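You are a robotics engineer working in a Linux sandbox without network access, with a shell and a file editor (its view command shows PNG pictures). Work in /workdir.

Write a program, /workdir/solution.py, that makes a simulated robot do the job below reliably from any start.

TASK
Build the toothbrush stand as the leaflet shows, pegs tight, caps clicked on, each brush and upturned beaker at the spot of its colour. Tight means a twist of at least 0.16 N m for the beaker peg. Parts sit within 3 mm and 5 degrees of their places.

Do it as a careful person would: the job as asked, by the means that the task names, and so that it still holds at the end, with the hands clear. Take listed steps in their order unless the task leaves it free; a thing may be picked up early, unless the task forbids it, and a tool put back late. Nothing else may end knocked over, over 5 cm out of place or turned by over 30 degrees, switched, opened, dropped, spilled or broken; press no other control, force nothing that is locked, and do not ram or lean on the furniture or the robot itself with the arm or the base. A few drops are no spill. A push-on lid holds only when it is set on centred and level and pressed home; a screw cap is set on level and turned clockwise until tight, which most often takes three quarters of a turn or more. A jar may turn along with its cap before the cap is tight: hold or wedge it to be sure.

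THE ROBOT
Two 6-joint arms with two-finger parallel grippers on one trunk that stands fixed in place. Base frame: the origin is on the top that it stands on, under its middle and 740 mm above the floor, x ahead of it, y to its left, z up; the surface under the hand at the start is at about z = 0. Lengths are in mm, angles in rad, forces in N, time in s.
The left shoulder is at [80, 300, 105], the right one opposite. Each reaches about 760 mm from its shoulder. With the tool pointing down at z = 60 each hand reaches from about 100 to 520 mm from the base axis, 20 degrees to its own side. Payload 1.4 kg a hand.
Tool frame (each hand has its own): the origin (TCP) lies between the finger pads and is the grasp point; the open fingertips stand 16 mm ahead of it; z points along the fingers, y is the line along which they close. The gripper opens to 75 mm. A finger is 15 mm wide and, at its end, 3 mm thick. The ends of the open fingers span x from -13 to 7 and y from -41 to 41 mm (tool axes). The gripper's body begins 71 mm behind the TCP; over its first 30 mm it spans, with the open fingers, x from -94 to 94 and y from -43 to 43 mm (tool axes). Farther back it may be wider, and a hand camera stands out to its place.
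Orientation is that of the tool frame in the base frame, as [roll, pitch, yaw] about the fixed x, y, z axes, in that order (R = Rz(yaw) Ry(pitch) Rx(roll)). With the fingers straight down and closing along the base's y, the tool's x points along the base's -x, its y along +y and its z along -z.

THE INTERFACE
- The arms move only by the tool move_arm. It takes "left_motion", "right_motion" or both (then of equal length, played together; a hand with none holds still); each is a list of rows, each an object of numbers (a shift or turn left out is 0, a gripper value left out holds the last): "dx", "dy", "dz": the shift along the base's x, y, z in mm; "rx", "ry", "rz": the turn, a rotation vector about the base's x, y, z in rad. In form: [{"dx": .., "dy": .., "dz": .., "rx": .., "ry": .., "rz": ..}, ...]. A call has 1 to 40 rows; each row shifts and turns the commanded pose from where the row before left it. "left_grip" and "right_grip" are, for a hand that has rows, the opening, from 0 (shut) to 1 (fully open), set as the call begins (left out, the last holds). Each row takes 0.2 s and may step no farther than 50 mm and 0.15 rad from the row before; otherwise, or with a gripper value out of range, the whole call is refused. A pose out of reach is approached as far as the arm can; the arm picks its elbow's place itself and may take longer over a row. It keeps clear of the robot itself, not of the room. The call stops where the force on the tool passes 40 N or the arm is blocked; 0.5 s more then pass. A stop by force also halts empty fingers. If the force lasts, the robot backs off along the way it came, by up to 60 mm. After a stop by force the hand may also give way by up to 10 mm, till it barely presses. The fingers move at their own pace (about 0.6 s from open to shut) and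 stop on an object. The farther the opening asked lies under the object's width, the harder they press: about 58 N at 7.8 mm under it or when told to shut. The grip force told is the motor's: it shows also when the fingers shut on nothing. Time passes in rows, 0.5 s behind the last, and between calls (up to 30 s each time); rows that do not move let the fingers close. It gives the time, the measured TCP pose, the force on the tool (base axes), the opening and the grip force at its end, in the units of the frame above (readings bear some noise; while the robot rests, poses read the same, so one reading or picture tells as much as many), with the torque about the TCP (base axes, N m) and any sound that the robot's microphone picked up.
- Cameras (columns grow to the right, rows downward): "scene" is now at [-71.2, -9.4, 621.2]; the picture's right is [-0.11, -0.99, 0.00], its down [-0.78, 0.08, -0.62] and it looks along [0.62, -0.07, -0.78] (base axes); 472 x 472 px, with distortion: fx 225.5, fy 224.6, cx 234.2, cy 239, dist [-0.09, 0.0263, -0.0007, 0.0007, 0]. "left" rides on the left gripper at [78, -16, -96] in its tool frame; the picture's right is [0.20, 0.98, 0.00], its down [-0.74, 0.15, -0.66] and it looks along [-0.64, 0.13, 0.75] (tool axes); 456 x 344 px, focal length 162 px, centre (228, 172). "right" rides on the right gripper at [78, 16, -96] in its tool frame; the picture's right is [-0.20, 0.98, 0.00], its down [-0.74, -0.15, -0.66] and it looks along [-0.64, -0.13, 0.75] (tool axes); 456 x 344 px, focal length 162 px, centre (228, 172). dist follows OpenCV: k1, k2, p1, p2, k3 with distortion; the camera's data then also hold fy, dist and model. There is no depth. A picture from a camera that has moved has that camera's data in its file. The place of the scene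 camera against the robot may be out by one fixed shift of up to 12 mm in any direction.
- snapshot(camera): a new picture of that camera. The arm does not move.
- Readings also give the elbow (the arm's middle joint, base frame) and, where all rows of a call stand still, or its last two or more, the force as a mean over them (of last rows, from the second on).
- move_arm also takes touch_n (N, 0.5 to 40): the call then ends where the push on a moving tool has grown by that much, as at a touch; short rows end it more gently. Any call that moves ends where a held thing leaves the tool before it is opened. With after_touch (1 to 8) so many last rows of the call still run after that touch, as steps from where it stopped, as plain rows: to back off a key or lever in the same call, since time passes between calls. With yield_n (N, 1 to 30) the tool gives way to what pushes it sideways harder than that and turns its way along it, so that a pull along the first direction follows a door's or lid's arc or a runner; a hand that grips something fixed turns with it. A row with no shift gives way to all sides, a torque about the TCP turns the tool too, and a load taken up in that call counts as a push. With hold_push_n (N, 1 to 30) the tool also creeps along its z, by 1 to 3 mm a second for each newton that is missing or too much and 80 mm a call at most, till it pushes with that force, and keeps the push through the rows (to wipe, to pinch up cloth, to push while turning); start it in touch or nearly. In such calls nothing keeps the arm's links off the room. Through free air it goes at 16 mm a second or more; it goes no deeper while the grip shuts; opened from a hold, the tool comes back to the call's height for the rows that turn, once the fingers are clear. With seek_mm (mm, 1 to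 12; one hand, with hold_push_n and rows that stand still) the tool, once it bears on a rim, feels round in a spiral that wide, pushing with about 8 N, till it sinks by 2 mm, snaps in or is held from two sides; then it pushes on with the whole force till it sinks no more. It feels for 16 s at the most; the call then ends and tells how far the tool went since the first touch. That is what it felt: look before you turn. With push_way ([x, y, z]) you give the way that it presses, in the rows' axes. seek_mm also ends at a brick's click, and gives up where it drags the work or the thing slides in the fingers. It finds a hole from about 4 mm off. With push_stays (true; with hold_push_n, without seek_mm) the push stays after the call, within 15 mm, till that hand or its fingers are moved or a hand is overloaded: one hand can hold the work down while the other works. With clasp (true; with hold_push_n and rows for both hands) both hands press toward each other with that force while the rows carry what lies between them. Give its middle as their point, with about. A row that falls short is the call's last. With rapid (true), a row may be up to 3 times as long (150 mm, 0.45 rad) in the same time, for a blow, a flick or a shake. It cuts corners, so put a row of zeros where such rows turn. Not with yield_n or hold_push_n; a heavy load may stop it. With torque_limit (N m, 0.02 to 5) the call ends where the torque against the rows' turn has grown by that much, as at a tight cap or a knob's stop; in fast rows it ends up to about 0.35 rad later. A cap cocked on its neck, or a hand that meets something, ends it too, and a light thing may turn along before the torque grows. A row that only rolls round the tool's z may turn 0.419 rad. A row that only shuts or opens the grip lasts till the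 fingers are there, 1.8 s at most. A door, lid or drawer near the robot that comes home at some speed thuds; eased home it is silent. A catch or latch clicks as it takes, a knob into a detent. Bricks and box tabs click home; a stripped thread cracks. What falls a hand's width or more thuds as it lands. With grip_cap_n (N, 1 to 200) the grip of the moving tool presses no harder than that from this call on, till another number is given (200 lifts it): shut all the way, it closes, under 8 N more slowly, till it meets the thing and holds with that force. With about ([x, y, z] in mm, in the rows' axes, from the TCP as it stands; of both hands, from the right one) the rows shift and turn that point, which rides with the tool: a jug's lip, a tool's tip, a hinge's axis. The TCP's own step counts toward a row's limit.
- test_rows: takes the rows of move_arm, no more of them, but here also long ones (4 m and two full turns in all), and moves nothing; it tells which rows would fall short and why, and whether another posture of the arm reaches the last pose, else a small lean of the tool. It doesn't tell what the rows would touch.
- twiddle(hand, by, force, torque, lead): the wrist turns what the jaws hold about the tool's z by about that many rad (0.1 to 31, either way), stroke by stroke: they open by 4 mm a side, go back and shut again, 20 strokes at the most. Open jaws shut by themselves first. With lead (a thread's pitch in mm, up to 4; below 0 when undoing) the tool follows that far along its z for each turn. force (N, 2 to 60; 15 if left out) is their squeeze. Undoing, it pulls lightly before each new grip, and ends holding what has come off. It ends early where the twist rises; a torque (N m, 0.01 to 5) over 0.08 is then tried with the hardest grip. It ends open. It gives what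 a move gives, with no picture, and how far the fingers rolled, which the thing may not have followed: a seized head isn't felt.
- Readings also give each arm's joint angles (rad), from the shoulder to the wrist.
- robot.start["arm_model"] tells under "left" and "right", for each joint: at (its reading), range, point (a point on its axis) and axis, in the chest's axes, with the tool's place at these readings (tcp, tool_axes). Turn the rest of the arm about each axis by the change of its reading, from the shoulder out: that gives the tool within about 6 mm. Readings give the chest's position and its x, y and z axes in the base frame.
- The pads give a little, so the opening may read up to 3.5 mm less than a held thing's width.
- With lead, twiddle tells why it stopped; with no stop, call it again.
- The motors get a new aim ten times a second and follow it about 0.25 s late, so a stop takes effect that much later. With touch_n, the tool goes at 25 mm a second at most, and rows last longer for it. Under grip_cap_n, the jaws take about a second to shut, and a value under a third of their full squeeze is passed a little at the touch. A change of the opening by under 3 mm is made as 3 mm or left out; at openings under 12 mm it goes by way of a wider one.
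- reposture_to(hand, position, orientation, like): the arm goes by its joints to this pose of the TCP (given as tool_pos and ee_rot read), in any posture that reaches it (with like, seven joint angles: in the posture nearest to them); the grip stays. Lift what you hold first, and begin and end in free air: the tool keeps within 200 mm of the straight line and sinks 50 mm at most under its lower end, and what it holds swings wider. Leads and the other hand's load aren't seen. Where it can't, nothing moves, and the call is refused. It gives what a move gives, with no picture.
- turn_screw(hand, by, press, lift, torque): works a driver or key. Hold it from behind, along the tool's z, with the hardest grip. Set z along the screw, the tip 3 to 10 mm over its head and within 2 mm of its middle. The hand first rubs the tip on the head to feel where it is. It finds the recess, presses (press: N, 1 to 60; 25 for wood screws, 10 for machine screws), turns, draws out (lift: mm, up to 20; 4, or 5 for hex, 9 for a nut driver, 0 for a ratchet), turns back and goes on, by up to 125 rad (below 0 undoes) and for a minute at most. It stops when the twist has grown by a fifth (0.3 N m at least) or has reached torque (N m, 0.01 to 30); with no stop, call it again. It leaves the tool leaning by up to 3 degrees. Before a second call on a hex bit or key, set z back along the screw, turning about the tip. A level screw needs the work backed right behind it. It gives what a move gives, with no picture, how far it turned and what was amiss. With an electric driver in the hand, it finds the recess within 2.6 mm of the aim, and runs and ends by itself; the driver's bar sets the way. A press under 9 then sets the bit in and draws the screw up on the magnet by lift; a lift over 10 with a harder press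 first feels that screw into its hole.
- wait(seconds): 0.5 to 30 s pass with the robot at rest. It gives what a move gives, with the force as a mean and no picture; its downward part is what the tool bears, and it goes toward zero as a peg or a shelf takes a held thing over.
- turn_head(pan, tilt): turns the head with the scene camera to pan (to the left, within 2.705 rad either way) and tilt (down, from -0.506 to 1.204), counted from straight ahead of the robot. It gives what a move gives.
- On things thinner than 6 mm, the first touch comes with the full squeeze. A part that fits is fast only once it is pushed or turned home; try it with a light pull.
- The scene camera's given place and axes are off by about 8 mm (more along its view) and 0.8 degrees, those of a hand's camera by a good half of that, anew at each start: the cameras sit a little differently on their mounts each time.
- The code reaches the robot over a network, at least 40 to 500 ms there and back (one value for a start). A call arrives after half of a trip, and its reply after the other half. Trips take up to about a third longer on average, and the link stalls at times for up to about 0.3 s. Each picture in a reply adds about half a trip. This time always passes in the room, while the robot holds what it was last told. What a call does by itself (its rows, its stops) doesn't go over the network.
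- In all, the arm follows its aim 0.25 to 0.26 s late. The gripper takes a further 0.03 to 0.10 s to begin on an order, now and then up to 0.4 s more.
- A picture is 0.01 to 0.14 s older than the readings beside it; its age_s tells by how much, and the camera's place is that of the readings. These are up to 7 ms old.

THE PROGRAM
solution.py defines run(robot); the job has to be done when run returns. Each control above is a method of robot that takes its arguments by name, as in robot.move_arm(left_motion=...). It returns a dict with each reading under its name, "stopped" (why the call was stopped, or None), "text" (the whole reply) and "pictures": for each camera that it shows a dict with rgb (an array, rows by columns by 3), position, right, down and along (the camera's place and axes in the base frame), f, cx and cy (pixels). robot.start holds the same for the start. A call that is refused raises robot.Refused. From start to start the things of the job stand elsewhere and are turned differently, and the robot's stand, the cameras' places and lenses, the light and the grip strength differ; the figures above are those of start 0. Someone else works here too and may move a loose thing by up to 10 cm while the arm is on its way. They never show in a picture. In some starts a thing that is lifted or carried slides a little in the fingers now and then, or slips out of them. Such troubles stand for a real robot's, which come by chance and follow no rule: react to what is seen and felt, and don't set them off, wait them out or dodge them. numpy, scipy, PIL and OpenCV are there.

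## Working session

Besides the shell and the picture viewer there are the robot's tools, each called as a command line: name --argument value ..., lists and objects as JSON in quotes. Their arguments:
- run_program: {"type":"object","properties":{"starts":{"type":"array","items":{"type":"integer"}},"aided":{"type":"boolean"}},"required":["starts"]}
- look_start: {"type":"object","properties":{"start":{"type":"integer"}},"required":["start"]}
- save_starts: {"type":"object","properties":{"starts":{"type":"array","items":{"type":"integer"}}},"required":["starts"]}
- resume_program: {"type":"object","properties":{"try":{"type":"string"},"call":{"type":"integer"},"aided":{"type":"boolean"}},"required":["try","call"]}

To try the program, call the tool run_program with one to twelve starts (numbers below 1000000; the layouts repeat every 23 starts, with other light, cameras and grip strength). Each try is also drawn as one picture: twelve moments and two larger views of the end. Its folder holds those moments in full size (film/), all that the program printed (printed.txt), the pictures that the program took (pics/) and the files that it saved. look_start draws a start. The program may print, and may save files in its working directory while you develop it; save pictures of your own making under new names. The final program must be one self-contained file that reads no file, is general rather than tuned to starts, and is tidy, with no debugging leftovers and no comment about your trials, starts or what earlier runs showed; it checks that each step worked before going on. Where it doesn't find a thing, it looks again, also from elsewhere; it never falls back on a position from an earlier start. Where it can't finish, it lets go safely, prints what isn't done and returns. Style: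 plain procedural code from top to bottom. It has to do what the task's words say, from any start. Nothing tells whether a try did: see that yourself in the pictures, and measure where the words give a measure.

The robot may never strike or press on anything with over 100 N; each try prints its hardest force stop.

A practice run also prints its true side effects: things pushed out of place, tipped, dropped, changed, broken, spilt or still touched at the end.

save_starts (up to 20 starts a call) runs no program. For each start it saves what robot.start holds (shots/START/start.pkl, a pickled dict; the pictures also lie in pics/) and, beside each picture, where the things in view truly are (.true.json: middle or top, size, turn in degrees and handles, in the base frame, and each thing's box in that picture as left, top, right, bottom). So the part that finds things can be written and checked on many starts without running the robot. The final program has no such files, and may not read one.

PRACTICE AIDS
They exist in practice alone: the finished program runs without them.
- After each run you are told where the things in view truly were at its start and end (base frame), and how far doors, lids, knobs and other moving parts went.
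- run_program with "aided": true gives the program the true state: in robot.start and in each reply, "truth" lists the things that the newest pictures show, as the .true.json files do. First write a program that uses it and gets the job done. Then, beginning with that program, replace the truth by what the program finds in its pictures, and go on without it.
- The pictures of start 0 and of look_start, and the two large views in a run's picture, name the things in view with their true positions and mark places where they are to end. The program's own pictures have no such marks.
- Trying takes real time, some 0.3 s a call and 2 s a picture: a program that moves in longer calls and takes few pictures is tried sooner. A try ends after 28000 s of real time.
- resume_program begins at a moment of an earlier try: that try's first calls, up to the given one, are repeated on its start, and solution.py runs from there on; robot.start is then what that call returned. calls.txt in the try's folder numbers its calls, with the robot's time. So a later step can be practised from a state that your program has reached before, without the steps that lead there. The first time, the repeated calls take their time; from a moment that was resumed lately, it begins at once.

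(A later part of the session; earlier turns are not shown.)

View /workdir/start0/pics/000_scene.png

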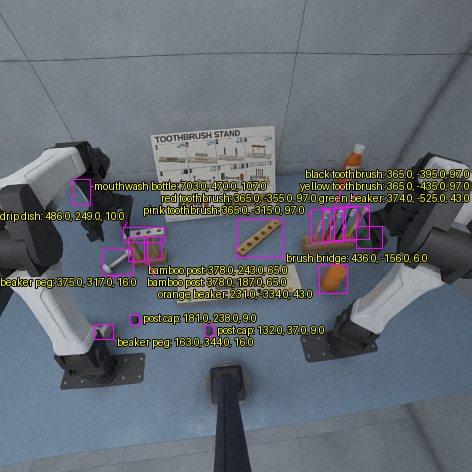

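```bash
cd /workdir; for d in runs/02[1-6]*; do echo $d $(ls $d/st_* 2>/dev/null| wc -l) $(ls $d/st_* 2>/dev/null| tail -1) $(grep -c "move brush" $d/log.txt); done; grep -n -A14 "move brush" runs/024_start0/log.txt | cut -c1-170 | head -60; cat dev/h.py; df -h /workdir | tail -1
```

```text
runs/021_start22 0
runs/022_start0 0 0
runs/023_start0 0 0
runs/024_start0 0 0
runs/026_start1 101 runs/026_start1/st_0430.pkl 4
runs/026_start2 101 runs/026_start2/st_0470.pkl 5
runs/026_start4 101 runs/026_start4/st_0496.pkl 5
runs/026_start6 103 runs/026_start6/st_0437.pkl 4
import sys,glob,pickle,json,time,numpy as np,cv2
sys.path.insert(0,'/workdir/dev')
from mont import mont,snaps
np.set_printoptions(precision=2,suppress=True,linewidth=200)
def source(): return ''.join(open(f).read() for f in sorted(glob.glob('/workdir/src/*.py')))
def load():
    import types
    m=types.ModuleType('sol');open('/tmp/sol_cat.py','w').write(source());exec(compile(source(),'/tmp/sol_cat.py','exec'),m.__dict__);return m
def overlay(m,view,sc=2,balls=False,crop=None):
    im=cv2.resize(view.rgb.astype(np.uint8),None,fx=sc,fy=sc,interpolation=cv2.INTER_CUBIC);s=m.stage(view)
    for t,p in s.things:
        if t.paint is None or t.name in('mast','pedestal'): continue
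        e=m.visible_edges(view,s,t,p)
        if not len(e.pixels): continue
        off,f=m.match_edges(view,t.paint,e,1.5)
        for uv,o,k in zip(e.pixels,off,f): cv2.circle(im,tuple(map(int,np.round((uv+.5)*sc-.5))),1 if sc>2 else 0,(0,255,0) if k and abs(o)<.8 else (255,0,0),-1)
    if balls:
        for c,r in zip(s.centres,s.radii):
            if c[2]>30: cv2.circle(im,tuple(map(int,(m.pixels_of(view,c)+.5)*sc)),int(r/np.linalg.norm(c)*view.focal[0]*sc*np.linalg.norm(c)/c[2]),(255,255,0),1)
    return im[:int(crop*sc)] if crop else im
/dev/vda        252G  4.6G   77G   6% /grep: runs/021_start22/log.txt: No such file or directory
```

```bash
cd /workdir; export OMP_NUM_THREADS=1; cat dev/x11.py
python - <<'E'
import sys; sys.path.insert(0,'dev')
from ed import sub
sub('dev/tail.py','covariance=world.covariance)','covariance=world.covariance.astype(np.float32))')
sub('dev/tail.py','if robot.picture and KEEP:','if robot.picture and KEEP and (robot.picture[0] != "scene" or robot.calls < 40):')
sub('dev/tail.py','''picture = dict(robot.picture[1], rgb=cv2.imencode(".png", np.asarray(robot.picture[1]["rgb"], np.uint8))[1])''','''rgb = np.array(robot.picture[1]["rgb"], np.uint8)
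        if robot.picture[0] != "scene":
            rgb[270:] = 30
        picture = dict(robot.picture[1], rgb=cv2.imencode(".png", rgb)[1])''')
sub('dev/st.py','''    S.world.__dict__.update(st)
''','''    S.world.__dict__.update(st);S.world.covariance=S.world.covariance.astype(float)
    if np.ndim(pic['rgb'])<3: pic['rgb']=cv2.imdecode(pic['rgb'],1)
''')
sub('k_steps','limits = (2.1, 0.09) if','limits = (2.1, 0.5) if')
open('dev/x12.py','w').write('''
_places = places


def places():
    steps = _places()
    return steps[:4] + steps[6:]


def inspect():
    for arm in world.arms:
        calibrate(arm, 1)
    for thing in named("brush"):
        sits(thing, 2, 1)
''')
E
python dev/build.py exp=x12.py setbacks=7 report; cp -r src v/src_bak5; (cd dev; nohup nice -n 19 python t8.py all 1 > ../v/t8_1.txt 2>&1 &)
```

```text
def run(robot):
    set_up(robot);R=np.random.default_rng(1);out=[];mast=world.fixed[0];world.things=[];NB=len(LINK_BALLS)
    def dist(arm,J,ob):
        c,r=robot_balls(arm,J,hand_balls(arm,63.));d=distances(c.reshape(-1,3),ob).reshape(len(J),-1)-r
        return d[:,NB:].min(1) if ob is arm.pedestal else d.min(1)
    for arm,n in zip(world.arms,(110,40)):
        arm.errors[:]=0;arm.base.pose=arm.shoulder.copy();start=arm.command;N=20000
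        P=np.c_[R.normal(size=(N,2))*[20,15]+[-115,-20*arm.sign],R.uniform(30,75,N)]
        T=shift(*P.T)@turn(Z,R.uniform(-PI,PI,N))@turn(Y,PI-R.uniform(0,1.25,N))@turn(Z,R.uniform(-PI,PI,N))
        J=joints_for(arm,T,0,0);J=J[~np.isnan(J[:,0])][:5000];d=dist(arm,J,mast);J=J[(d>-12)&(d<5)];k=0;print(len(J))
        for j in J:
            T1=chain(arm.shoulder,j)[6];best=None
            for _ in range(30):
                way=unit(R.normal(size=3)+[-1,-2*arm.sign,0])*58;L=shift(*(np.linspace(1,0,26)[:,None]*way).T)@T1;Q=joints_for(arm,L,0,0)
                if np.isnan(Q).any() or L[0,2,3]<15: continue
                D=dist(arm,Q,mast)
                if D[0]>42 and dist(arm,Q,arm.pedestal).min()>45: best=L,Q,D;break
            if not best: continue
            L,Q,D=best
            for _ in range(60):
                mid=np.array([Q[0,0],R.uniform(-0.9,0.3),R.uniform(1.0,2.2),R.uniform(0.3,1.4),Q[0,4]*R.uniform(0,1),Q[0,5]])
                one=mid.copy();one[0]=arm.joints[0]
                if min(dist(arm,np.r_[np.linspace(one,mid,20),np.linspace(mid,Q[0],20)],o).min() for o in(mast,arm.pedestal))>40: break
            else: continue
            W=np.r_[np.linspace(arm.joints,one,3)[1:],np.linspace(one,mid,9)[1:],np.linspace(mid,Q[0],6)[1:-1]]
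            poses=np.r_[[start],chain(arm.shoulder,W)[6],L]
            rows=[dict(zip(("dx","dy","dz","rx","ry","rz"),np.r_[b[:3,3]-a[:3,3],untwist(b@inv(a))[3:]].tolist())) for a,b in zip(poses,poses[1:])]
            try: rep=robot.test_rows(**{arm.side+"_motion":rows});txt=rep["text"]
            except robot.Refused as e: txt="REFUSED "+str(e)
            out.append((arm.side,Q,D,txt));k+=1
            if k>=n: break
    pickle.dump(out,open("rows.pkl","wb"));print(len(out))
```

run_program --starts '[1,3,5,8]'

```text
start 1: the program ran to its end; ended at 993 s after 441 calls; force stops 0; side effects: none; picture: runs/027_start1/film.png
truly, at the start (base frame, mm): drip dish middle [450.0, 70.0, 10.0], turned 63.0 degrees; brush bridge middle [450.0, -171.0, 6.0], turned -60.0 degrees; bamboo post middle [378.0, 193.0, 65.0], turned -90.0 degrees; bamboo post middle [378.0, 137.0, 65.0], turned -90.0 degrees; green beaker middle [293.0, -606.0, 43.0], turned -120.0 degrees; orange beaker middle [216.0, -361.0, 43.0], turned -138.0 degrees; red toothbrush middle [365.0, -405.0, 97.0], turned -90.0 degrees; yellow toothbrush middle [365.0, -485.0, 97.0], turned -90.0 degrees; pink toothbrush middle [365.0, -365.0, 97.0], turned -90.0 degrees; black toothbrush middle [365.0, -445.0, 97.0], turned -90.0 degrees; post cap middle [284.0, 155.0, 9.0], turned -88.0 degrees; beaker peg middle [205.0, 370.0, 16.0], turned -170.0 degrees; post cap middle [143.0, 222.0, 9.0], turned -115.0 degrees; beaker peg middle [325.0, 313.0, 16.0], turned -108.0 degrees; mouthwash bottle middle [703.0, 420.0, 107.0], turned -95.0 degrees; lid middle [703.0, 420.0, 202.0], turned -95.0 degrees
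truly, at the end (base frame, mm): drip dish middle [258.0, -110.0, 24.0], turned 90.0 degrees; brush bridge middle [258.0, -110.0, 106.0], turned 90.0 degrees; bamboo post middle [258.0, -196.0, 65.0], turned 180.0 degrees; bamboo post middle [258.0, -24.0, 65.0], turned -90.0 degrees; green beaker middle [293.0, -606.0, 43.0], turned -120.0 degrees; orange beaker middle [216.0, -361.0, 43.0], turned -138.0 degrees; red toothbrush middle [254.0, -57.0, 110.0], turned -88.0 degrees; yellow toothbrush middle [254.0, -92.0, 110.0], turned -93.0 degrees; pink toothbrush middle [253.0, -130.0, 110.0], turned -87.0 degrees; black toothbrush middle [254.0, -166.0, 110.0], turned -86.0 degrees; post cap middle [258.0, -24.0, 121.0], turned -9.0 degrees; beaker peg middle [205.0, 370.0, 16.0], turned -170.0 degrees; post cap middle [258.0, -196.0, 121.0], turned 77.0 degrees; beaker peg middle [325.0, 313.0, 16.0], turned -108.0 degrees; stand foot middle [258.0, -110.0, 16.0], turned -90.0 degrees
truly, parts that move: shower gel bottle flip lid turns from 0 (shut) to 150 (open) degrees: -0 at the start, -0 to -0 on the way, -0 at the end
back 527.2801621816092
move dish white left tilt 7 cost 7.6 [ 255. -110.   14.] t=68
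placed dish white [ 0.4 -0.4  0. ] 0.007 yaw -0.00 q 0.93 t=124
move post wood left tilt 0 cost 5.6 [256. -24.   7.] t=124
placed post wood [-0.1  0.4  0.1] 0.003 yaw -0.00 q 0.96 t=160
move post wood left tilt 30 cost 6.1 [ 255. -197.    7.] t=160
placed post wood [0.1 0.4 0.1] 0.005 yaw -1.57 q 1.00 t=199
move bridge wood right tilt 0 cost 6.7 [ 255. -111.  101.] t=199
placed bridge wood [ 0.2  0.3 -0.1] 0.007 yaw 3.14 q 0.95 t=272
move cap dark left tilt -15 cost 7.3 [256. -25. 113.] t=272
clicked True -1.2
move cap dark left tilt -30 cost 14.2 [150. 130.   0.] t=333
move cap dark right tilt 7 cost 7.4 [ 256. -197.  113.] t=374
clicked True -2.4
move brush yellow right tilt 60 cost 8.6 [255. -93.  18.] t=432
placed brush yellow [-1.7 -2.2 -1.3] 0.059 yaw 0.34 q 0.91 t=531
placed brush yellow [-2.2 -1.6 -1.4] 0.059 yaw 0.32 q 0.94 t=550
Setback: the brush does not sit right
move brush yellow right tilt 30 cost 8.0 [255. -93.  18.] t=550
placed brush yellow [ 1.5  0.6 -0.9] 0.004 yaw 0.00 q 0.93 t=594
move brush pink right tilt 52 cost 9.4 [ 255. -129.   18.] t=602
placed brush pink [-1.8 -1.9 -1. ] 0.038 yaw -0.00 q 0.90 t=672
placed brush pink [-2.6 -1.4 -1.2] 0.043 yaw -0.01 q 0.88 t=691
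Setback: the brush does not sit right
move brush pink right tilt 60 cost 10.6 [ 255. -129.   18.] t=691
placed brush pink [-1.8 -1.  -2.8] 0.006 yaw 0.03 q 0.90 t=743
move brush red right tilt 52 cost 9.8 [255. -57.  18.] t=752
placed brush red [-0.2 -0.5 -0.3] 0.006 yaw -0.03 q 0.96 t=814
move brush dark right tilt 52 cost 9.3 [ 255. -165.   18.] t=822
placed brush dark [-1.7 -1.7 -0.7] 0.052 yaw -0.06 q 0.96 t=892
placed brush dark [-2.  -1.4 -0.8] 0.053 yaw -0.06 q 0.94 t=911
Setback: the brush does not sit right
move brush dark right tilt 60 cost 12.5 [ 255. -165.   18.] t=911
placed brush dark [-0.9 -1.9 -0.4] 0.008 yaw 0.02 q 0.98 t=958
placed brush red [-0.4 -0.5 -2.9] 0.003 yaw -0.01 q 0.94 t=988
placed brush yellow [-0.9  0.4 -3. ] 0.002 yaw -0.09 q 0.94 t=988
placed brush pink [-1.9 -1.1 -3.4] 0.004 yaw 0.04 q 0.84 t=988
placed brush dark [-0.9 -1.9 -0.4] 0.008 yaw 0.02 q 0.89 t=988
Not done: green beaker, orange beaker, white peg, white peg
END t=993 cpu=124

start 3: the program ran to its end; ended at 685 s after 372 calls; force stops 0; side effects: none; picture: runs/027_start3/film.png
truly, at the start (base frame, mm): drip dish middle [416.0, 31.0, 10.0], turned -21.0 degrees; brush bridge middle [433.0, -171.0, 6.0], turned 114.0 degrees; bamboo post middle [378.0, 243.0, 65.0], turned -90.0 degrees; bamboo post middle [378.0, 187.0, 65.0], turned -90.0 degrees; green beaker middle [230.0, -504.0, 43.0], turned 167.0 degrees; orange beaker middle [121.0, -169.0, 43.0], turned 175.0 degrees; red toothbrush middle [365.0, -355.0, 97.0], turned -90.0 degrees; yellow toothbrush middle [368.0, -431.0, 97.0], turned -105.0 degrees; pink toothbrush middle [365.0, -315.0, 97.0], turned -90.0 degrees; black toothbrush middle [365.0, -395.0, 97.0], turned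 -90.0 degrees; post cap middle [159.0, 152.0, 9.0], turned -36.0 degrees; beaker peg middle [276.0, 324.0, 16.0], turned -22.0 degrees; post cap middle [272.0, 191.0, 9.0], turned 90.0 degrees; beaker peg middle [447.0, 283.0, 16.0], turned 96.0 degrees; mouthwash bottle middle [703.0, 470.0, 107.0], turned -95.0 degrees; lid middle [703.0, 470.0, 202.0], turned -95.0 degrees
truly, at the end (base frame, mm): drip dish middle [259.0, -61.0, 24.0], turned -90.0 degrees; brush bridge middle [258.0, -60.0, 106.0], turned -90.0 degrees; bamboo post middle [258.0, -146.0, 65.0], turned -180.0 degrees; bamboo post middle [258.0, 26.0, 65.0], turned -90.0 degrees; green beaker middle [230.0, -504.0, 43.0], turned 167.0 degrees; orange beaker middle [121.0, -169.0, 43.0], turned 175.0 degrees; red toothbrush middle [253.0, -4.0, 109.0], turned -83.0 degrees; yellow toothbrush middle [255.0, -43.0, 110.0], turned -86.0 degrees; pink toothbrush middle [253.0, -81.0, 109.0], turned -84.0 degrees; black toothbrush middle [253.0, -116.0, 109.0], turned -86.0 degrees; post cap middle [258.0, -146.0, 121.0], turned -51.0 degrees; beaker peg middle [276.0, 324.0, 16.0], turned -22.0 degrees; post cap middle [258.0, 26.0, 121.0], turned 54.0 degrees; beaker peg middle [447.0, 283.0, 16.0], turned 96.0 degrees
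truly, parts that move: shower gel bottle flip lid turns from 0 (shut) to 150 (open) degrees: -0 at the start, -0 to -0 on the way, -0 at the end
back 526.6483593166258
move dish white left tilt 7 cost 7.5 [260. -59.  14.] t=81
placed dish white [ 0.1 -0.8 -0.2] 0.007 yaw 3.14 q 0.98 t=126
move post wood left tilt 0 cost 5.7 [260.  27.   8.] t=126
placed post wood [ 0.1 -0.  -0. ] 0.005 yaw 0.00 q 0.91 t=160
move post wood left tilt 22 cost 5.9 [ 259. -145.    7.] t=160
placed post wood [ 0.  -0.2 -0.4] 0.002 yaw -1.57 q 0.97 t=200
move bridge wood right tilt 0 cost 6.8 [260. -59. 101.] t=200
placed bridge wood [ 0.2  0.2 -0.3] 0.002 yaw -0.00 q 0.96 t=238
move cap dark left tilt 7 cost 7.3 [261.  27. 113.] t=238
clicked True -2.3
move cap dark right tilt 7 cost 7.3 [ 260. -145.  113.] t=281
clicked True -2.9
move brush pink right tilt 52 cost 8.7 [260. -77.  18.] t=336
placed brush pink [-1.  -0.3 -0.6] 0.021 yaw -0.04 q 0.86 t=394
move brush red right tilt 52 cost 9.4 [260.  -5.  18.] t=400
placed brush red [-1.2  0.8 -0.6] 0.002 yaw 0.01 q 0.98 t=466
move brush dark right tilt 52 cost 10.6 [ 260. -114.   18.] t=471
placed brush dark [ 0.7  0.2 -0.2] 0.005 yaw -0.06 q 0.96 t=533
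move brush yellow right tilt 68 cost 9.6 [260. -41.  18.] t=539
placed brush yellow [-2.   0.8 -0.8] 0.020 yaw -0.14 q 0.97 t=611
placed brush yellow [-2.4  1.1 -0.9] 0.026 yaw -0.13 q 0.84 t=633
Setback: the brush does not sit right
move brush yellow left tilt 45 cost 11.7 [260. -41.  18.] t=633
placed brush yellow [ 1.  -0.5  0.1] 0.007 yaw -0.02 q 0.78 t=662
placed brush red [-1.5  1.8 -2.6] 0.060 yaw 0.14 q 0.85 t=680
placed brush yellow [ 1.  -0.5 -0.1] 0.008 yaw -0.00 q 0.86 t=680
placed brush pink [-1.  -2.4 -2.6] 0.048 yaw 0.05 q 0.71 t=680
placed brush dark [-0.9 -1.1 -2. ] 0.032 yaw -0.00 q 0.85 t=680
Not done: green beaker, orange beaker, white peg, white peg
END t=684 cpu=100

start 5: the program ran to its end; ended at 1008 s after 482 calls; force stops 0; side effects: none; picture: runs/027_start5/film.png
truly, at the start (base frame, mm): drip dish middle [417.0, 32.0, 10.0], turned -165.0 degrees; brush bridge middle [90.0, -80.0, 6.0], turned 88.0 degrees; bamboo post middle [378.0, 243.0, 65.0], turned -90.0 degrees; bamboo post middle [378.0, 187.0, 65.0], turned -90.0 degrees; green beaker middle [220.0, -451.0, 43.0], turned 92.0 degrees; orange beaker middle [198.0, -353.0, 43.0], turned -29.0 degrees; red toothbrush middle [365.0, -355.0, 97.0], turned -90.0 degrees; yellow toothbrush middle [363.0, -435.0, 97.0], turned -105.0 degrees; pink toothbrush middle [365.0, -315.0, 97.0], turned -90.0 degrees; black toothbrush middle [362.0, -395.0, 96.0], turned -100.0 degrees; post cap middle [262.0, 165.0, 9.0], turned -92.0 degrees; beaker peg middle [356.0, 429.0, 16.0], turned -55.0 degrees; post cap middle [189.0, 199.0, 9.0], turned -101.0 degrees; beaker peg middle [467.0, 313.0, 16.0], turned 83.0 degrees; mouthwash bottle middle [703.0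, 470.0, 107.0], turned -95.0 degrees; stand foot middle [258.0, -60.0, 16.0], turned -90.0 degrees
truly, at the end (base frame, mm): drip dish middle [258.0, -60.0, 24.0], turned 90.0 degrees; brush bridge middle [258.0, -60.0, 106.0], turned 90.0 degrees; bamboo post middle [258.0, -146.0, 65.0], turned 180.0 degrees; bamboo post middle [258.0, 26.0, 65.0], turned -89.0 degrees; green beaker middle [220.0, -451.0, 43.0], turned 92.0 degrees; orange beaker middle [198.0, -353.0, 43.0], turned -29.0 degrees; red toothbrush middle [254.0, -7.0, 110.0], turned -86.0 degrees; yellow toothbrush middle [257.0, -42.0, 110.0], turned -91.0 degrees; pink toothbrush middle [252.0, -81.0, 109.0], turned -86.0 degrees; black toothbrush middle [254.0, -115.0, 110.0], turned -89.0 degrees; post cap middle [258.0, -146.0, 121.0], turned -120.0 degrees; beaker peg middle [356.0, 429.0, 16.0], turned -55.0 degrees; post cap middle [258.0, 26.0, 121.0], turned -170.0 degrees; beaker peg middle [467.0, 313.0, 16.0], turned 83.0 degrees
truly, parts that move: shower gel bottle flip lid turns from 0 (shut) to 150 (open) degrees: -0 at the start, -0 to -0 on the way, -0 at the end
back 558.8910717008946
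move dish white left tilt -7 cost 7.2 [253. -59.  14.] t=74
placed dish white [ 0.2 -0.3  0.3] 0.003 yaw -0.00 q 0.97 t=139
move post wood left tilt 0 cost 5.7 [253.  27.   7.] t=139
placed post wood [ 0.  -0.2  0.1] 0.004 yaw 0.01 q 0.93 t=174
move post wood left tilt 22 cost 5.9 [ 252. -145.    7.] t=174
placed post wood [ 0.3 -0.   0.2] 0.012 yaw -1.57 q 0.96 t=231
move bridge wood left tilt 7 cost 8.2 [252. -59. 100.] t=231
placed bridge wood [-0.2  0.9  0.1] 0.023 yaw 0.00 q 0.98 t=270
move cap dark left tilt 0 cost 7.1 [253.  27. 112.] t=270
clicked True -1.3
move cap dark right tilt 22 cost 7.7 [ 252. -145.  112.] t=330
clicked True -1.0
move brush pink right tilt 52 cost 9.1 [252. -77.  17.] t=476
placed brush pink [-2.1  0.6 -0.6] 0.032 yaw -0.04 q 0.91 t=548
placed brush pink [-2.2  0.6 -0.6] 0.033 yaw -0.04 q 0.90 t=565
Setback: the brush does not sit right
move brush pink right tilt 30 cost 8.0 [252. -77.  17.] t=565
placed brush pink [ 2.1 -0.9 -0.3] 0.002 yaw -0.02 q 0.86 t=606
placed brush pink [ 2.3 -1.1 -0.3] 0.001 yaw -0.02 q 0.93 t=616
Setback: the brush does not sit right
move brush pink left tilt 45 cost 9.2 [253. -77.  17.] t=616
placed brush pink [0.6 0.5 0.3] 0.006 yaw -0.01 q 0.92 t=661
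move brush red right tilt 52 cost 9.7 [253.  -5.  18.] t=661
placed brush red [ 0.3  0.4 -0.7] 0.007 yaw 0.01 q 0.91 t=741
move brush dark right tilt 45 cost 9.6 [ 252. -113.   18.] t=747
placed brush dark [-1.7  2.  -0.4] 0.050 yaw -0.03 q 0.92 t=824
placed brush dark [-1.4  1.9 -0.4] 0.050 yaw -0.02 q 0.97 t=843
Setback: the brush does not sit right
move brush yellow right tilt 52 cost 9.0 [252. -41.  18.] t=843
placed brush yellow [ 1.7  0.7 -1. ] 0.003 yaw -0.04 q 0.91 t=924
move brush dark right tilt 60 cost 12.5 [ 252. -113.   17.] t=931
placed brush dark [-1.  -0.7 -0.2] 0.013 yaw 0.03 q 1.00 t=973
placed brush red [ 0.   0.3 -2.7] 0.005 yaw 0.05 q 0.82 t=1002
placed brush yellow [ 2.3  0.5 -1.1] 0.003 yaw -0.05 q 0.86 t=1002
placed brush pink [-1.9 -2.2 -2.6] 0.045 yaw 0.02 q 0.58 t=1002
placed brush dark [-0.8 -0.8 -0. ] 0.009 yaw 0.04 q 0.89 t=1002
Not done: green beaker, orange beaker, white peg, white peg
END t=1008 cpu=112

start 8: the program ran to its end; ended at 978 s after 480 calls; force stops 0; side effects: none; picture: runs/027_start8/film.png
truly, at the start (base frame, mm): drip dish middle [471.0, -77.0, 10.0], turned -62.0 degrees; brush bridge middle [356.0, -91.0, 6.0], turned -99.0 degrees; bamboo post middle [378.0, 243.0, 65.0], turned -90.0 degrees; bamboo post middle [378.0, 187.0, 65.0], turned -90.0 degrees; green beaker middle [285.0, -531.0, 43.0], turned -61.0 degrees; orange beaker middle [253.0, -393.0, 43.0], turned -165.0 degrees; red toothbrush middle [365.0, -355.0, 97.0], turned -90.0 degrees; yellow toothbrush middle [365.0, -435.0, 97.0], turned -90.0 degrees; pink toothbrush middle [365.0, -315.0, 97.0], turned -90.0 degrees; black toothbrush middle [365.0, -395.0, 97.0], turned -90.0 degrees; post cap middle [224.0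, 188.0, 9.0], turned -108.0 degrees; beaker peg middle [209.0, 338.0, 16.0], turned 103.0 degrees; post cap middle [288.0, 160.0, 9.0], turned -174.0 degrees; beaker peg middle [441.0, 360.0, 16.0], turned -48.0 degrees; mouthwash bottle middle [703.0, 470.0, 107.0], turned -95.0 degrees; lid middle [703.0, 470.0, 202.0], turned -95.0 degrees
truly, at the end (base frame, mm): drip dish middle [258.0, -60.0, 24.0], turned 90.0 degrees; brush bridge middle [258.0, -61.0, 106.0], turned -90.0 degrees; bamboo post middle [258.0, -146.0, 65.0], turned -180.0 degrees; bamboo post middle [258.0, 26.0, 65.0], turned -90.0 degrees; green beaker middle [285.0, -531.0, 43.0], turned -61.0 degrees; orange beaker middle [253.0, -393.0, 43.0], turned -165.0 degrees; red toothbrush middle [255.0, -7.0, 110.0], turned -88.0 degrees; yellow toothbrush middle [253.0, -43.0, 110.0], turned -87.0 degrees; pink toothbrush middle [253.0, -78.0, 110.0], turned -89.0 degrees; black toothbrush middle [253.0, -112.0, 110.0], turned -87.0 degrees; post cap middle [258.0, 26.0, 121.0], turned 156.0 degrees; beaker peg middle [209.0, 338.0, 16.0], turned 103.0 degrees; post cap middle [258.0, -146.0, 121.0], turned 177.0 degrees; beaker peg middle [441.0, 360.0, 16.0], turned -48.0 degrees
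truly, parts that move: shower gel bottle flip lid turns from 0 (shut) to 150 (open) degrees: -0 at the start, -0 to -0 on the way, -0 at the end
back 544.8596930274259
move dish white right tilt 0 cost 7.4 [258. -56.  15.] t=69
placed dish white [ 0.1 -0.1 -0.1] 0.005 yaw 3.14 q 0.96 t=121
move post wood left tilt 0 cost 5.7 [258.  30.   8.] t=121
placed post wood [ 0.   0.3 -0.2] 0.005 yaw -0.00 q 0.98 t=180
move post wood left tilt 22 cost 5.9 [ 258. -142.    8.] t=180
placed post wood [-0.  -0.  -0.1] 0.005 yaw -1.58 q 0.98 t=244
move bridge wood right tilt 7 cost 6.8 [258. -56. 101.] t=244
placed bridge wood [-0.1 -0.7  0.2] 0.006 yaw 3.14 q 0.98 t=293
move cap dark left tilt 0 cost 7.2 [258.  30. 113.] t=293
clicked True -2.2
move cap dark left tilt 30 cost 7.8 [ 259. -142.  113.] t=361
clicked True -0.6
move brush pink right tilt 52 cost 8.5 [259. -74.  18.] t=406
placed brush pink [-2.2  1.5 -0.6] 0.017 yaw 0.01 q 0.87 t=478
placed brush pink [-2.9  1.9 -0.8] 0.018 yaw -0.01 q 0.97 t=495
Setback: the brush does not sit right
move brush pink right tilt 30 cost 8.0 [258. -74.  18.] t=495
placed brush pink [-2.7 -0.8 -0.7] 0.030 yaw -0.03 q 0.95 t=542
placed brush pink [-3.3  0.2 -1. ] 0.034 yaw -0.07 q 0.88 t=558
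Setback: the brush does not sit right
move brush pink left tilt 45 cost 9.2 [258. -74.  18.] t=558
placed brush pink [-0.1 -1.2  0.1] 0.005 yaw 0.03 q 0.88 t=598
move brush red right tilt 52 cost 9.5 [258.  -2.  18.] t=598
placed brush red [ 0.3  0.7 -0.5] 0.002 yaw -0.04 q 0.93 t=666
move brush yellow right tilt 52 cost 9.6 [258. -38.  18.] t=672
placed brush yellow [-5.3  2.3 -0.4] 0.034 yaw 0.02 q 0.86 t=745
placed brush yellow [-2.9  2.8 -0.8] 0.034 yaw -0.02 q 0.97 t=762
Setback: the brush does not sit right
move brush dark right tilt 52 cost 9.9 [ 258. -111.   18.] t=762
placed brush dark [-1.9  1.9 -0.4] 0.054 yaw 0.00 q 0.98 t=821
placed brush dark [-1.5  1.4 -0.3] 0.054 yaw -0.01 q 0.96 t=838
move brush yellow right tilt 68 cost 12.7 [258. -38.  18.] t=844
placed brush yellow [-2.  -2.  -1.3] 0.041 yaw 0.06 q 0.96 t=885
placed brush yellow [-2.  -2.2 -1.4] 0.040 yaw 0.04 q 0.81 t=897
Setback: the brush does not sit right
move brush yellow left tilt 52 cost 11.3 [259. -39.  18.] t=897
placed brush yellow [-1.1 -0.4 -1.2] 0.000 yaw -0.03 q 0.92 t=953
placed brush red [ 0.3 -0.3 -3.4] 0.007 yaw -0.04 q 0.85 t=973
placed brush yellow [-1.  -0.4 -1.5] 0.001 yaw -0.05 q 0.82 t=973
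placed brush pink [-1.6 -0.1 -3.3] 0.001 yaw 0.01 q 0.87 t=973
placed brush dark [-1.6  1.7 -2.3] 0.049 yaw 0.02 q 0.93 t=973
Not done: green beaker, orange beaker, white peg, white peg
END t=978 cpu=126
```

```bash
cd /workdir; cat v/t8_1.txt; awk '/move brush yellow right tilt 60/,/move brush pink right tilt 60/' runs/027_start1/log.txt | cut -c1-200; ls runs/027_start1/st_* | wc -l; du -sh runs/027_start1
```

```text
0 46s  | dish l0:7 | post l0:6 l22:6 | brid r0:7 | cap r0:7 l0:7 | peg l-52:17 l0:8(4.0) l52:15 r0:8(4.2) | beak r15:6 r22:7 | brus r60:9 r52:9 r52:10 r52:9
1 79s  | dish l7:8 | post l0:6 l30:6 | brid r0:7 | cap l-7:7 l-22:14 r-15:7 | peg l68:15 r0:8(4.3) l60:15 l0:8(4.2) | beak r15:6 r22:7 | brus r52:9 r52:9 r52:10 r52:9
2 62s  | dish l0:7 | post l0:6 l22:6 | brid l15:7 | cap l-7:7 l30:8 | peg l68:15 r0:8(4.2) l82:21 l60:15 l0:8(4.0) | beak r22:7 r-30:7 | brus r60:9 r52:9 r52:10 r52:9
3 54s  | dish l0:7 | post l0:6 l22:6 | brid r0:7 | cap r0:7 l-7:7 | peg l-52:16 l0:8(4.2) l60:15 r0:8(4.2) | beak r22:6 r15:7 | brus r60:9 r52:9 r52:10 r52:9
4 63s  | dish l0:7 | post l0:6 l22:6 | brid l45:16 r0:7 | cap l0:7 l-30:15 r-7:7 | peg l52:15 l0:8(4.0) l-45:15 r0:8(4.3) | beak r22:7 r15:7 | brus r60:9 r52:9 r52:10 r52:9
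5 58s  | dish l0:7 | post l0:6 l22:6 | brid l7:7 | cap l0:7 r-15:7 | peg l60:15 r0:8(4.2) l60:15 l0:8(4.0) | beak r22:7 r15:7 | brus r60:9 r52:10 r52:10 r52:9
6 57s  | dish r-7:7 | post l0:6 l22:6 | brid r0:7 | cap l0:7 r7:7 | peg l-52:18 l0:8(4.2) l52:15 r0:9(4.3) | beak r22:7 l52:9 | brus r60:9 r52:9 r52:10 r52:9
missing peg
7 14s  | dish FAIL-white | post FAIL-wood FAIL-wood | brid FAIL-wood | cap FAIL-dark FAIL-dark | peg FAIL-white | beak FAIL-green FAIL-orange | brus FAIL-red FAIL-yellow FAIL-pink FAIL-dark
8 54s  | dish r-15:7 | post l0:6 l22:6 | brid r0:7 | cap l-7:7 r22:8 | peg l60:15 r0:8(4.2) l52:15 l0:8(4.0) | beak r22:6 r7:6 | brus r60:9 r52:9 r52:10 r52:9
9 103s  | dish l-7:7 | post l15:6 l7:6 | brid l15:9 | cap l7:7 l15:7 | peg l75:15 l0:8(4.2) l112:24 l60:17 l0:11(4.2) | beak r52:13 NOROUTE1 NOROUTE2 l15:6 l-7:12 r15:6 | brus r60:9 r68:12 l52:16 r52:8 l52:16 r60:10
10 69s  | dish l15:8 | post l0:6 l30:6 | brid r7:7 | cap l0:7 r15:7 | peg l75:21 l52:15 l0:9(4.1) FAIL-white | beak r15:6 r0:14 l52:8 | brus r60:9 r68:11 r68:12 FAIL-dark
11 55s  | dish l0:7 | post l0:6 l22:6 | brid r0:7 | cap l-7:7 r22:8 | peg l68:15 l0:8(4.1) l-52:16 r0:9(4.2) | beak r22:7 l52:9 | brus r60:9 r52:9 r52:10 r52:9
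12 59s  | dish r-15:7 | post l0:6 l22:6 | brid r0:7 | cap l0:7 r-7:7 | peg l60:15 r0:8(4.2) l105:21 r52:15 l0:8(4.1) | beak r22:7 r7:7 | brus r60:9 r52:9 r52:10 r52:9
13 53s  | dish l7:9 NOROUTE2 | post l0:6 l22:6 | brid r0:7 | cap l-7:7 r22:8 | peg l68:15 l0:8(4.1) l-45:15 r0:8(4.2) | beak r22:7 r-30:8 | brus r60:9 r52:9 r52:10 r52:9
14 61s  | dish r0:7 | post l0:6 l30:6 | brid r0:7 | cap l-7:7 r7:7 | peg l60:15 l0:8(4.1) l105:22 r-45:16 r0:9(4.2) | beak r15:6 r15:7 | brus r52:9 r52:9 r52:10 r52:9
15 88s  | dish l-15:7 | post l0:6 l0:6 | brid l0:7 | cap l-7:7 l7:7 | peg l-52:15 l0:8(4.3) l-45:15 l0:8(4.2) | beak l30:7 l30:7 NOROUTE1 NOROUTE2 | brus r60:9 r68:12 l-15:15 r52:9 l-15:16 r60:10
16 48s  | dish r-15:8 | post l0:6 l30:6 | brid r0:7 | cap l7:7 r30:9 | peg l-52:17 l0:9(4.1) l60:14 r0:8(4.2) | beak r15:6 r22:7 | brus r60:9 r68:10 r52:10 r52:9
17 84s  | dish r-15:7 | post l0:6 l30:6 | brid r22:7 | cap l0:7 r7:8 | peg l-105:21 l68:15 r0:8(4.2) l-45:17 r0:11(4.5) | beak r15:7 r-7:14 l52:8 | brus r68:10 r68:11 r68:12 FAIL-dark
18 48s  | dish l0:7 | post l0:6 l22:6 | brid r0:7 | cap l7:7 r30:8 | peg r-52:17 l0:9(4.2) l60:15 r0:8(4.3) | beak r22:6 r15:7 | brus r60:9 r52:9 r52:10 r52:9
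19 75s  | dish l0:7 | post l0:6 l30:6 | brid r7:7 | cap l-15:7 r15:9 | peg l60:15 l0:8(4.2) FAIL-white | beak r15:6 r-7:14 l52:8 | brus r68:10 r68:11 r68:12 FAIL-dark
20 41s  | dish r-15:7 | post l0:6 l30:6 | brid r0:7 | cap r0:7 r30:8 | peg l60:15 r0:8(4.3) l75:21 l60:15 l0:8(4.1) | beak r15:6 r15:7 | brus r52:9 r52:9 r52:10 r52:9
21 63s  | dish r-15:7 | post l0:6 l30:6 | brid r0:7 | cap r0:7 r7:7 | peg l68:15 r0:8(4.3) l75:16 l0:8(4.2) | beak r15:6 r22:7 | brus r52:9 r52:9 r52:10 r52:9
22 72s  | dish l0:7 | post l0:6 l0:6 | brid l0:7 | cap l0:7 l7:7 | peg l-45:14 l0:8(4.2) l-112:22 l52:14 l0:8(4.2) | beak l30:7 l30:7 NOROUTE1 NOROUTE2 | brus r60:9 r68:12 l-15:15 r52:9 l-15:16 r60:10
move brush yellow right tilt 60 cost 8.6 [255. -93.  18.] t=432
#202    shifted brush [ 5.64 -5.12 -0.59 -0.01 -0.01 -0.08]
    shifted beaker [-3.66 -1.55 -0.55 -0.    0.    0.  ]
  look right rack7/5 brus9/0 brus9/1 brus8/0 brus9/2 beak10/1
#204  look right rack6/2 brus9/1 brus9/1 brus8/1 brus9/1
    reach [2.8 1.1 3. ]
    reach [-2.6  0.4 -1.4]
    reach [-1.5  0.5 -1.1]
    gap 11.1 51.7
#212  look right rack9/1 brus9/0 brus7/2 brus8/0 brus9/1
    held [ 0.165  0.272 -0.851 -0.004  0.007  0.005] 11.1
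#214  look right hold10/0 brus8/0 cap!9/1
    held [ 0.189  0.292 -0.881 -0.004  0.007  0.005] 11.1
    watch 167 options, worth 2.43 [ 87.  52. 211.]
#217    shifted brush [-6.46  2.87  3.    0.01  0.04  0.02]
  look left foot8/2 hold9/0 post10/0 post9/0 brus8/1 brus8/1 brid10/1 dish10/1 peg9/1 cap10/1
#218  look right hold9/2 brus8/2 brid10/2 cap9/1
    held [-4.046  0.104 -0.883 -0.014 -0.043 -0.011] 11.1
    peck [ -1.5  -1.   82.3  -8.8 -11.7  -1.6] [ 2. -0.  1.] t=484
#221  look left foot8/1 hold9/0 post10/0 post9/0 brus8/2 brid9/0 dish9/0 peg9/0 cap10/0
#222  look right foot10/2 hold10/0 post10/0 post10/0 brus8/1 brid8/1 dish9/0 peg10/0 cap9/0 cap9/1
    held [-3.464  0.153 -0.754 -0.022 -0.043 -0.016] 11.1
    peck [ 0.  -0.5  5.5  0.4 -1.8 -0.6] [-0. -0.  3.] t=493
#225  look left foot8/1 hold9/0 post10/0 post9/0 brus8/1 brid9/1 dish9/0 peg9/0 cap10/0
#226  look right foot10/0 hold9/1 post10/1 post10/0 brus8/1 brid7/0 dish9/1 peg9/0 cap9/2 cap9/1
    held [-3.312  0.137 -0.809 -0.03  -0.042 -0.021] 11.1
    centre [1.5 0.8 0. ] [-1.   2.3  1.4  9.7  1.9 -2.2] [ 0. -1.  6.] t=499
#228  look left foot8/1 hold8/0 post10/0 post9/0 brus9/0 brid9/0 dish9/0 peg9/0 cap10/1
#229  look right foot9/2 hold10/0 post10/0 post10/0 brus8/1 brid7/1 dish9/1 peg9/1 cap8/2 cap6/0
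    held [-3.291  0.096 -0.764 -0.037 -0.042 -0.025] 11.1
          seen [2.2 1.  0. ] [-1.4  3.   2.6  9.7  4.6  3.8] [ 0. -1.  6.] t=499
    centre [0.8 1.1 0. ] [-2.   2.   1.7 14.3 11.  -5.4] [ 0. -2.  5.] t=504
#231  look left foot8/1 hold9/0 post10/0 post9/0 brus8/1 brid9/0 dish9/1 peg9/0 cap10/1
#232  look right foot9/1 hold9/1 post10/0 post10/1 brus8/1 brid6/0 dish9/1 peg10/0 cap8/1 cap7/0
    held [-3.296  0.074 -0.788 -0.043 -0.039 -0.028] 11.1
          seen [0.9 1.6 0. ] [-2.7  1.8  2.7 10.6 13.6  3.2] [ 0. -2.  5.] t=504
    centre [1.3 0.8 0. ] [-1.6  2.6  1.9 15.6  9.3 -9.9] [ 1. -2.  4.] t=508
#234  look left foot8/0 hold10/0 post10/0 post9/0 brus7/1 brid9/0 dish9/1 peg8/0 cap10/1
#235  look right foot9/0 hold9/0 post9/0 post10/0 brus8/1 brid7/0 dish9/1 peg10/0 cap7/1 cap7/0
    held [-3.283  0.049 -0.742 -0.048 -0.037 -0.031] 11.1
          seen [1.3 1.5 0. ] [-2.4  2.1  2.6  9.7 11.3 -2.3] [ 1. -2.  4.] t=508
    centre [-0.3  1.1  0. ] [-1.9  0.8  2.  12.8  8.8 -4.9] [ 1. -1.  4.] t=513
#237  look left foot7/1 hold8/0 post10/0 post9/0 brus8/1 brid9/0 dish9/1 peg9/0 cap10/0
#238  look right foot9/0 hold10/0 post9/0 post10/0 brus8/1 brid7/0 dish9/1 peg9/0 cap9/1 cap7/0
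    held [-3.254  0.023 -0.675 -0.053 -0.036 -0.034] 11.1
          seen [-0.1  1.6  0. ] [-2.5  0.7  2.5  9.2 10.8  1.3] [ 1. -1.  4.] t=513
    centre [0.9 1.  0. ] [-2.   2.1  1.8 13.9 11.5 -1.2] [-0. -1.  5.] t=518
#240  look left foot8/0 hold9/0 post10/0 post9/0 brus8/1 brid10/0 dish9/1 peg10/0 cap10/1
#241  look right foot10/0 hold9/0 post9/0 post10/0 brus8/1 brid6/1 dish9/1 peg9/0 cap8/1 cap8/0
    held [-3.208 -0.01  -0.698 -0.059 -0.034 -0.037] 11.1
          seen [0.5 1.4 0. ] [-2.5  1.4  2.5 10.1 12.5  6.7] [-0. -1.  5.] t=518
    centre [1.  0.3 0. ] [-1.4  2.1  2.  13.5 12.9 -3.3] [ 1. -1.  4.] t=523
#243  look left foot8/0 hold9/0 post10/0 post9/0 brus8/1 brid10/0 dish9/1 peg10/0 cap10/1
#244  look right foot9/0 hold9/0 post9/1 post10/0 brus8/1 brid6/0 dish9/0 peg10/0 cap9/1 cap7/0
    held [-3.163 -0.048 -0.675 -0.065 -0.033 -0.04 ] 11.1
          seen [1.  0.6 0. ] [-1.9  1.9  2.4 10.7 15.4  4.3] [ 1. -1.  4.] t=523
#248  look left foot8/0 hold8/0 post10/0 post8/0 brus9/3 brid9/0 dish9/1 peg10/0 cap10/1
#249  look right foot10/1 hold9/0 post10/0 post9/0 brus9/2 brid8/1 dish9/0 cap10/0 cap10/1
placed brush yellow [-1.7 -2.2 -1.3] 0.059 yaw 0.34 q 0.91 t=531
#253  look left foot8/2 hold9/0 post8/0 post9/0 brus9/1 brid10/0 dish10/1 peg9/0 cap10/1
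placed brush yellow [-2.2 -1.6 -1.4] 0.059 yaw 0.32 q 0.94 t=550
Setback: the brush does not sit right
== checkpoint 253 t=550 cpu=66
#254  look scene foot9/0 leaf9/1 rack9/0 hold!4/0 brus8/0 brus8/1 brus9/0 brus9/0 brid9/0 dish10/0 beak10/1 beak10/1 peg9/0 cap10/0 cap10/0
move brush yellow right tilt 30 cost 8.0 [255. -93.  18.] t=550
#257  look right foot9/1 rack9/0 hold9/0 post10/0 post9/0 brus9/0 brus9/1 brus8/0 brid9/0 dish10/1 cap10/0 cap10/0
#259  look right foot9/1 rack10/0 hold10/0 post10/0 post9/0 brus8/2 brid10/1 dish9/0 peg9/0 cap7/0 cap9/0
    reach [ 0.3  1.  -0.6]
    gap 11.1 52.3
    watch 62 options, worth 1.89 [ 78.  97. 160.]
#264  look left foot8/1 hold10/0 post10/0 post10/0 brus9/1 brid7/0 dish9/1 beak9/1 cap8/0
#265  look right foot9/1 rack9/0 hold9/0 post9/0 post10/0 brus10/0 brus6/1 brus8/0 brus10/0 brid9/0 dish10/1 cap6/0 cap9/0
    held [-0.129  0.322 -0.557 -0.     0.002 -0.002] 11.1
    centre [-0.4  0.4 -0. ] [-0.3  0.  -1.9  4.5 -0.7  1.9] [ 1. -1.  3.] t=586
#267  look left foot8/1 hold9/0 post10/0 post9/0 brus9/1 brid7/1 dish9/0 beak10/1 cap9/0
#268  look right foot9/1 rack9/0 hold9/0 post9/0 post10/0 brus10/0 brus6/1 brus8/1 brus9/0 brid9/0 dish9/1 cap6/0 cap8/0
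    held [-0.163  0.436 -0.178  0.002  0.003 -0.002] 11.1
          seen [ 0.1  0.6 -0. ] [-0.6  0.4 -1.8  2.8 -0.1  0.7] [ 1. -1.  3.] t=586
#272  look left foot8/0 hold9/0 post10/0 post9/0 brus9/1 brid7/1 dish10/0 beak10/1 cap10/0
#273  look right foot8/1 rack9/0 hold9/0 post9/0 post10/0 brus10/0 brus9/1 brus9/0 brus10/0 brid9/1 dish9/1 beak10/0 cap10/0 cap10/0
placed brush yellow [ 1.5  0.6 -0.9] 0.004 yaw 0.00 q 0.93 t=594
== checkpoint 274 t=602 cpu=71
#275  look scene foot9/0 leaf9/0 rack10/1 hold9/1 brid9/0 dish10/0 beak10/1 peg9/0 peg8/0 cap10/0
move brush pink right tilt 52 cost 9.4 [ 255. -129.   18.] t=602
#277  look right leaf9/2 rack9/1 brus10/0 brus9/1 brus9/0
#279  look right leaf9/3 rack9/1 brus9/1 brus!5/1 brus9/0
    reach [ 1.1 -0.4  0.6]
    gap 11.1 51.8
#283  look right leaf9/0 rack9/1 brus8/1 brus8/2 brus9/0
    held [ 1.218  0.206  0.412 -0.    -0.002 -0.003] 11.1
#285  look right rack9/0 brus10/0 brus8/0 brus8/2 brus10/0 brid10/1 cap10/1
    held [ 1.412  0.175  0.345 -0.004 -0.006 -0.005] 11.1
    watch 60 options, worth 2.02 [ 79.  66. 207.]
#288  look left foot7/2 hold9/0 post10/0 post9/0 brus9/0 brus9/0 brid10/0 dish9/1 beak10/0 cap8/1 cap10/0
#289  look right rack10/1 brus9/0 brus8/0 brus7/2 brus9/0 brid10/1 cap9/1
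    held [ 1.413  0.155  0.756 -0.007 -0.009 -0.008] 11.1
    peck [-1.  -0.  85.3 -3.3 -7.4  4.9] [ 0. -0.  2.] t=644
#292  look left foot8/0 hold9/0 post10/0 post9/0 brus9/0 brus9/0 brid9/0 dish9/0 beak10/0 cap8/0 cap9/0
#293  look right foot10/1 rack10/0 hold8/0 post9/1 post10/0 brus9/0 brus9/2 brus7/1 brus10/0 brid9/1 dish9/0 cap8/0 cap8/2
    held [ 1.374  0.12   0.776 -0.008 -0.01  -0.008] 11.1
    peck [-0.9 -0.2  6.3 -1.1  0.   4. ] [-0. -0.  2.] t=653
#296  look left foot8/1 hold9/0 post9/0 post9/0 brus8/1 brus8/1 brid9/0 dish9/0 beak10/0 cap10/1 cap9/0
#297  look right foot9/1 rack9/0 hold9/0 post10/0 post10/0 brus9/0 brus9/2 brus7/2 brus10/0 brid9/1 dish9/1 cap9/0 cap10/0
    held [ 1.517  0.094  0.756 -0.011 -0.009 -0.009] 11.1
    centre [ 1.2 -0.2 -0. ] [-0.   1.8 -0.5  7.6  2.4  0.2] [ 0. -1.  3.] t=659
#299  look left foot8/1 hold9/0 post10/0 post9/0 brus8/1 brus9/1 brid9/0 dish9/0 cap10/0
#300  look right foot9/1 rack9/0 hold9/0 post10/0 post10/0 brus10/0 brus9/1 brus7/1 brus9/0 brid7/1 dish9/0 cap7/0 cap9/1
    held [ 1.468  0.083  1.008 -0.012 -0.006 -0.009] 11.1
          seen [ 1.8 -0.  -0. ] [-0.4  2.3 -0.1  5.2  4.8 -0.3] [ 0. -1.  3.] t=659
    centre [ 0.7 -0.5 -0. ] [ 0.2  1.2 -0.6  5.5  3.3 -0.8] [ 1. -1.  3.] t=664
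#302  look left foot8/0 hold9/0 post10/0 post9/0 brus9/1 brus9/1 brid9/0 dish9/0 cap8/0
#303  look right foot9/1 rack9/0 hold9/0 post9/0 post10/0 brus9/0 brus9/1 brus7/1 brus9/0 brid8/1 dish9/0 cap7/0 cap9/1
    held [ 1.484  0.08   1.103 -0.013 -0.003 -0.01 ] 11.1
          seen [ 0.7 -0.3 -0. ] [-0.2  0.9 -0.1  3.1  5.7 -0.9] [ 1. -1.  3.] t=664
#307  look left foot8/0 hold9/0 post10/0 post9/0 brus8/2 brus9/2 brid9/0 dish9/0 beak10/0 cap8/1 cap9/0
#308    shifted brush [ 1.68 -8.27  4.04  0.03 -0.03 -0.06]
  look right foot9/1 rack9/0 hold8/0 post9/0 post10/0 brus10/0 brus9/2 brus9/2 brus10/0 brid9/1 dish9/1 beak10/0 cap6/1 cap7/0
placed brush pink [-1.8 -1.9 -1. ] 0.038 yaw -0.00 q 0.90 t=672
#312  look left foot7/1 hold9/0 post9/0 post10/0 brus9/0 brus8/2 brus8/1 brid9/0 dish9/0 peg9/1 cap10/0 cap10/0
placed brush pink [-2.6 -1.4 -1.2] 0.043 yaw -0.01 q 0.88 t=691
Setback: the brush does not sit right
== checkpoint 312 t=691 cpu=84
#313  look scene foot9/0 leaf9/2 rack9/0 brus8/0 brus6/1 brus7/0 brus8/0 brid9/0 dish9/1 beak10/1 beak10/1 peg9/0 cap10/0
move brush pink right tilt 60 cost 10.6 [ 255. -129.   18.] t=691
167
112M	runs/027_start1
```

```bash
cd /workdir/dev; export OMP_NUM_THREADS=1; python st.py 027_start1 288 302 307 303 raw=1 sc=4 crop=140,0,330,170 cols=2 >/dev/null
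```

```text
(no output)
```

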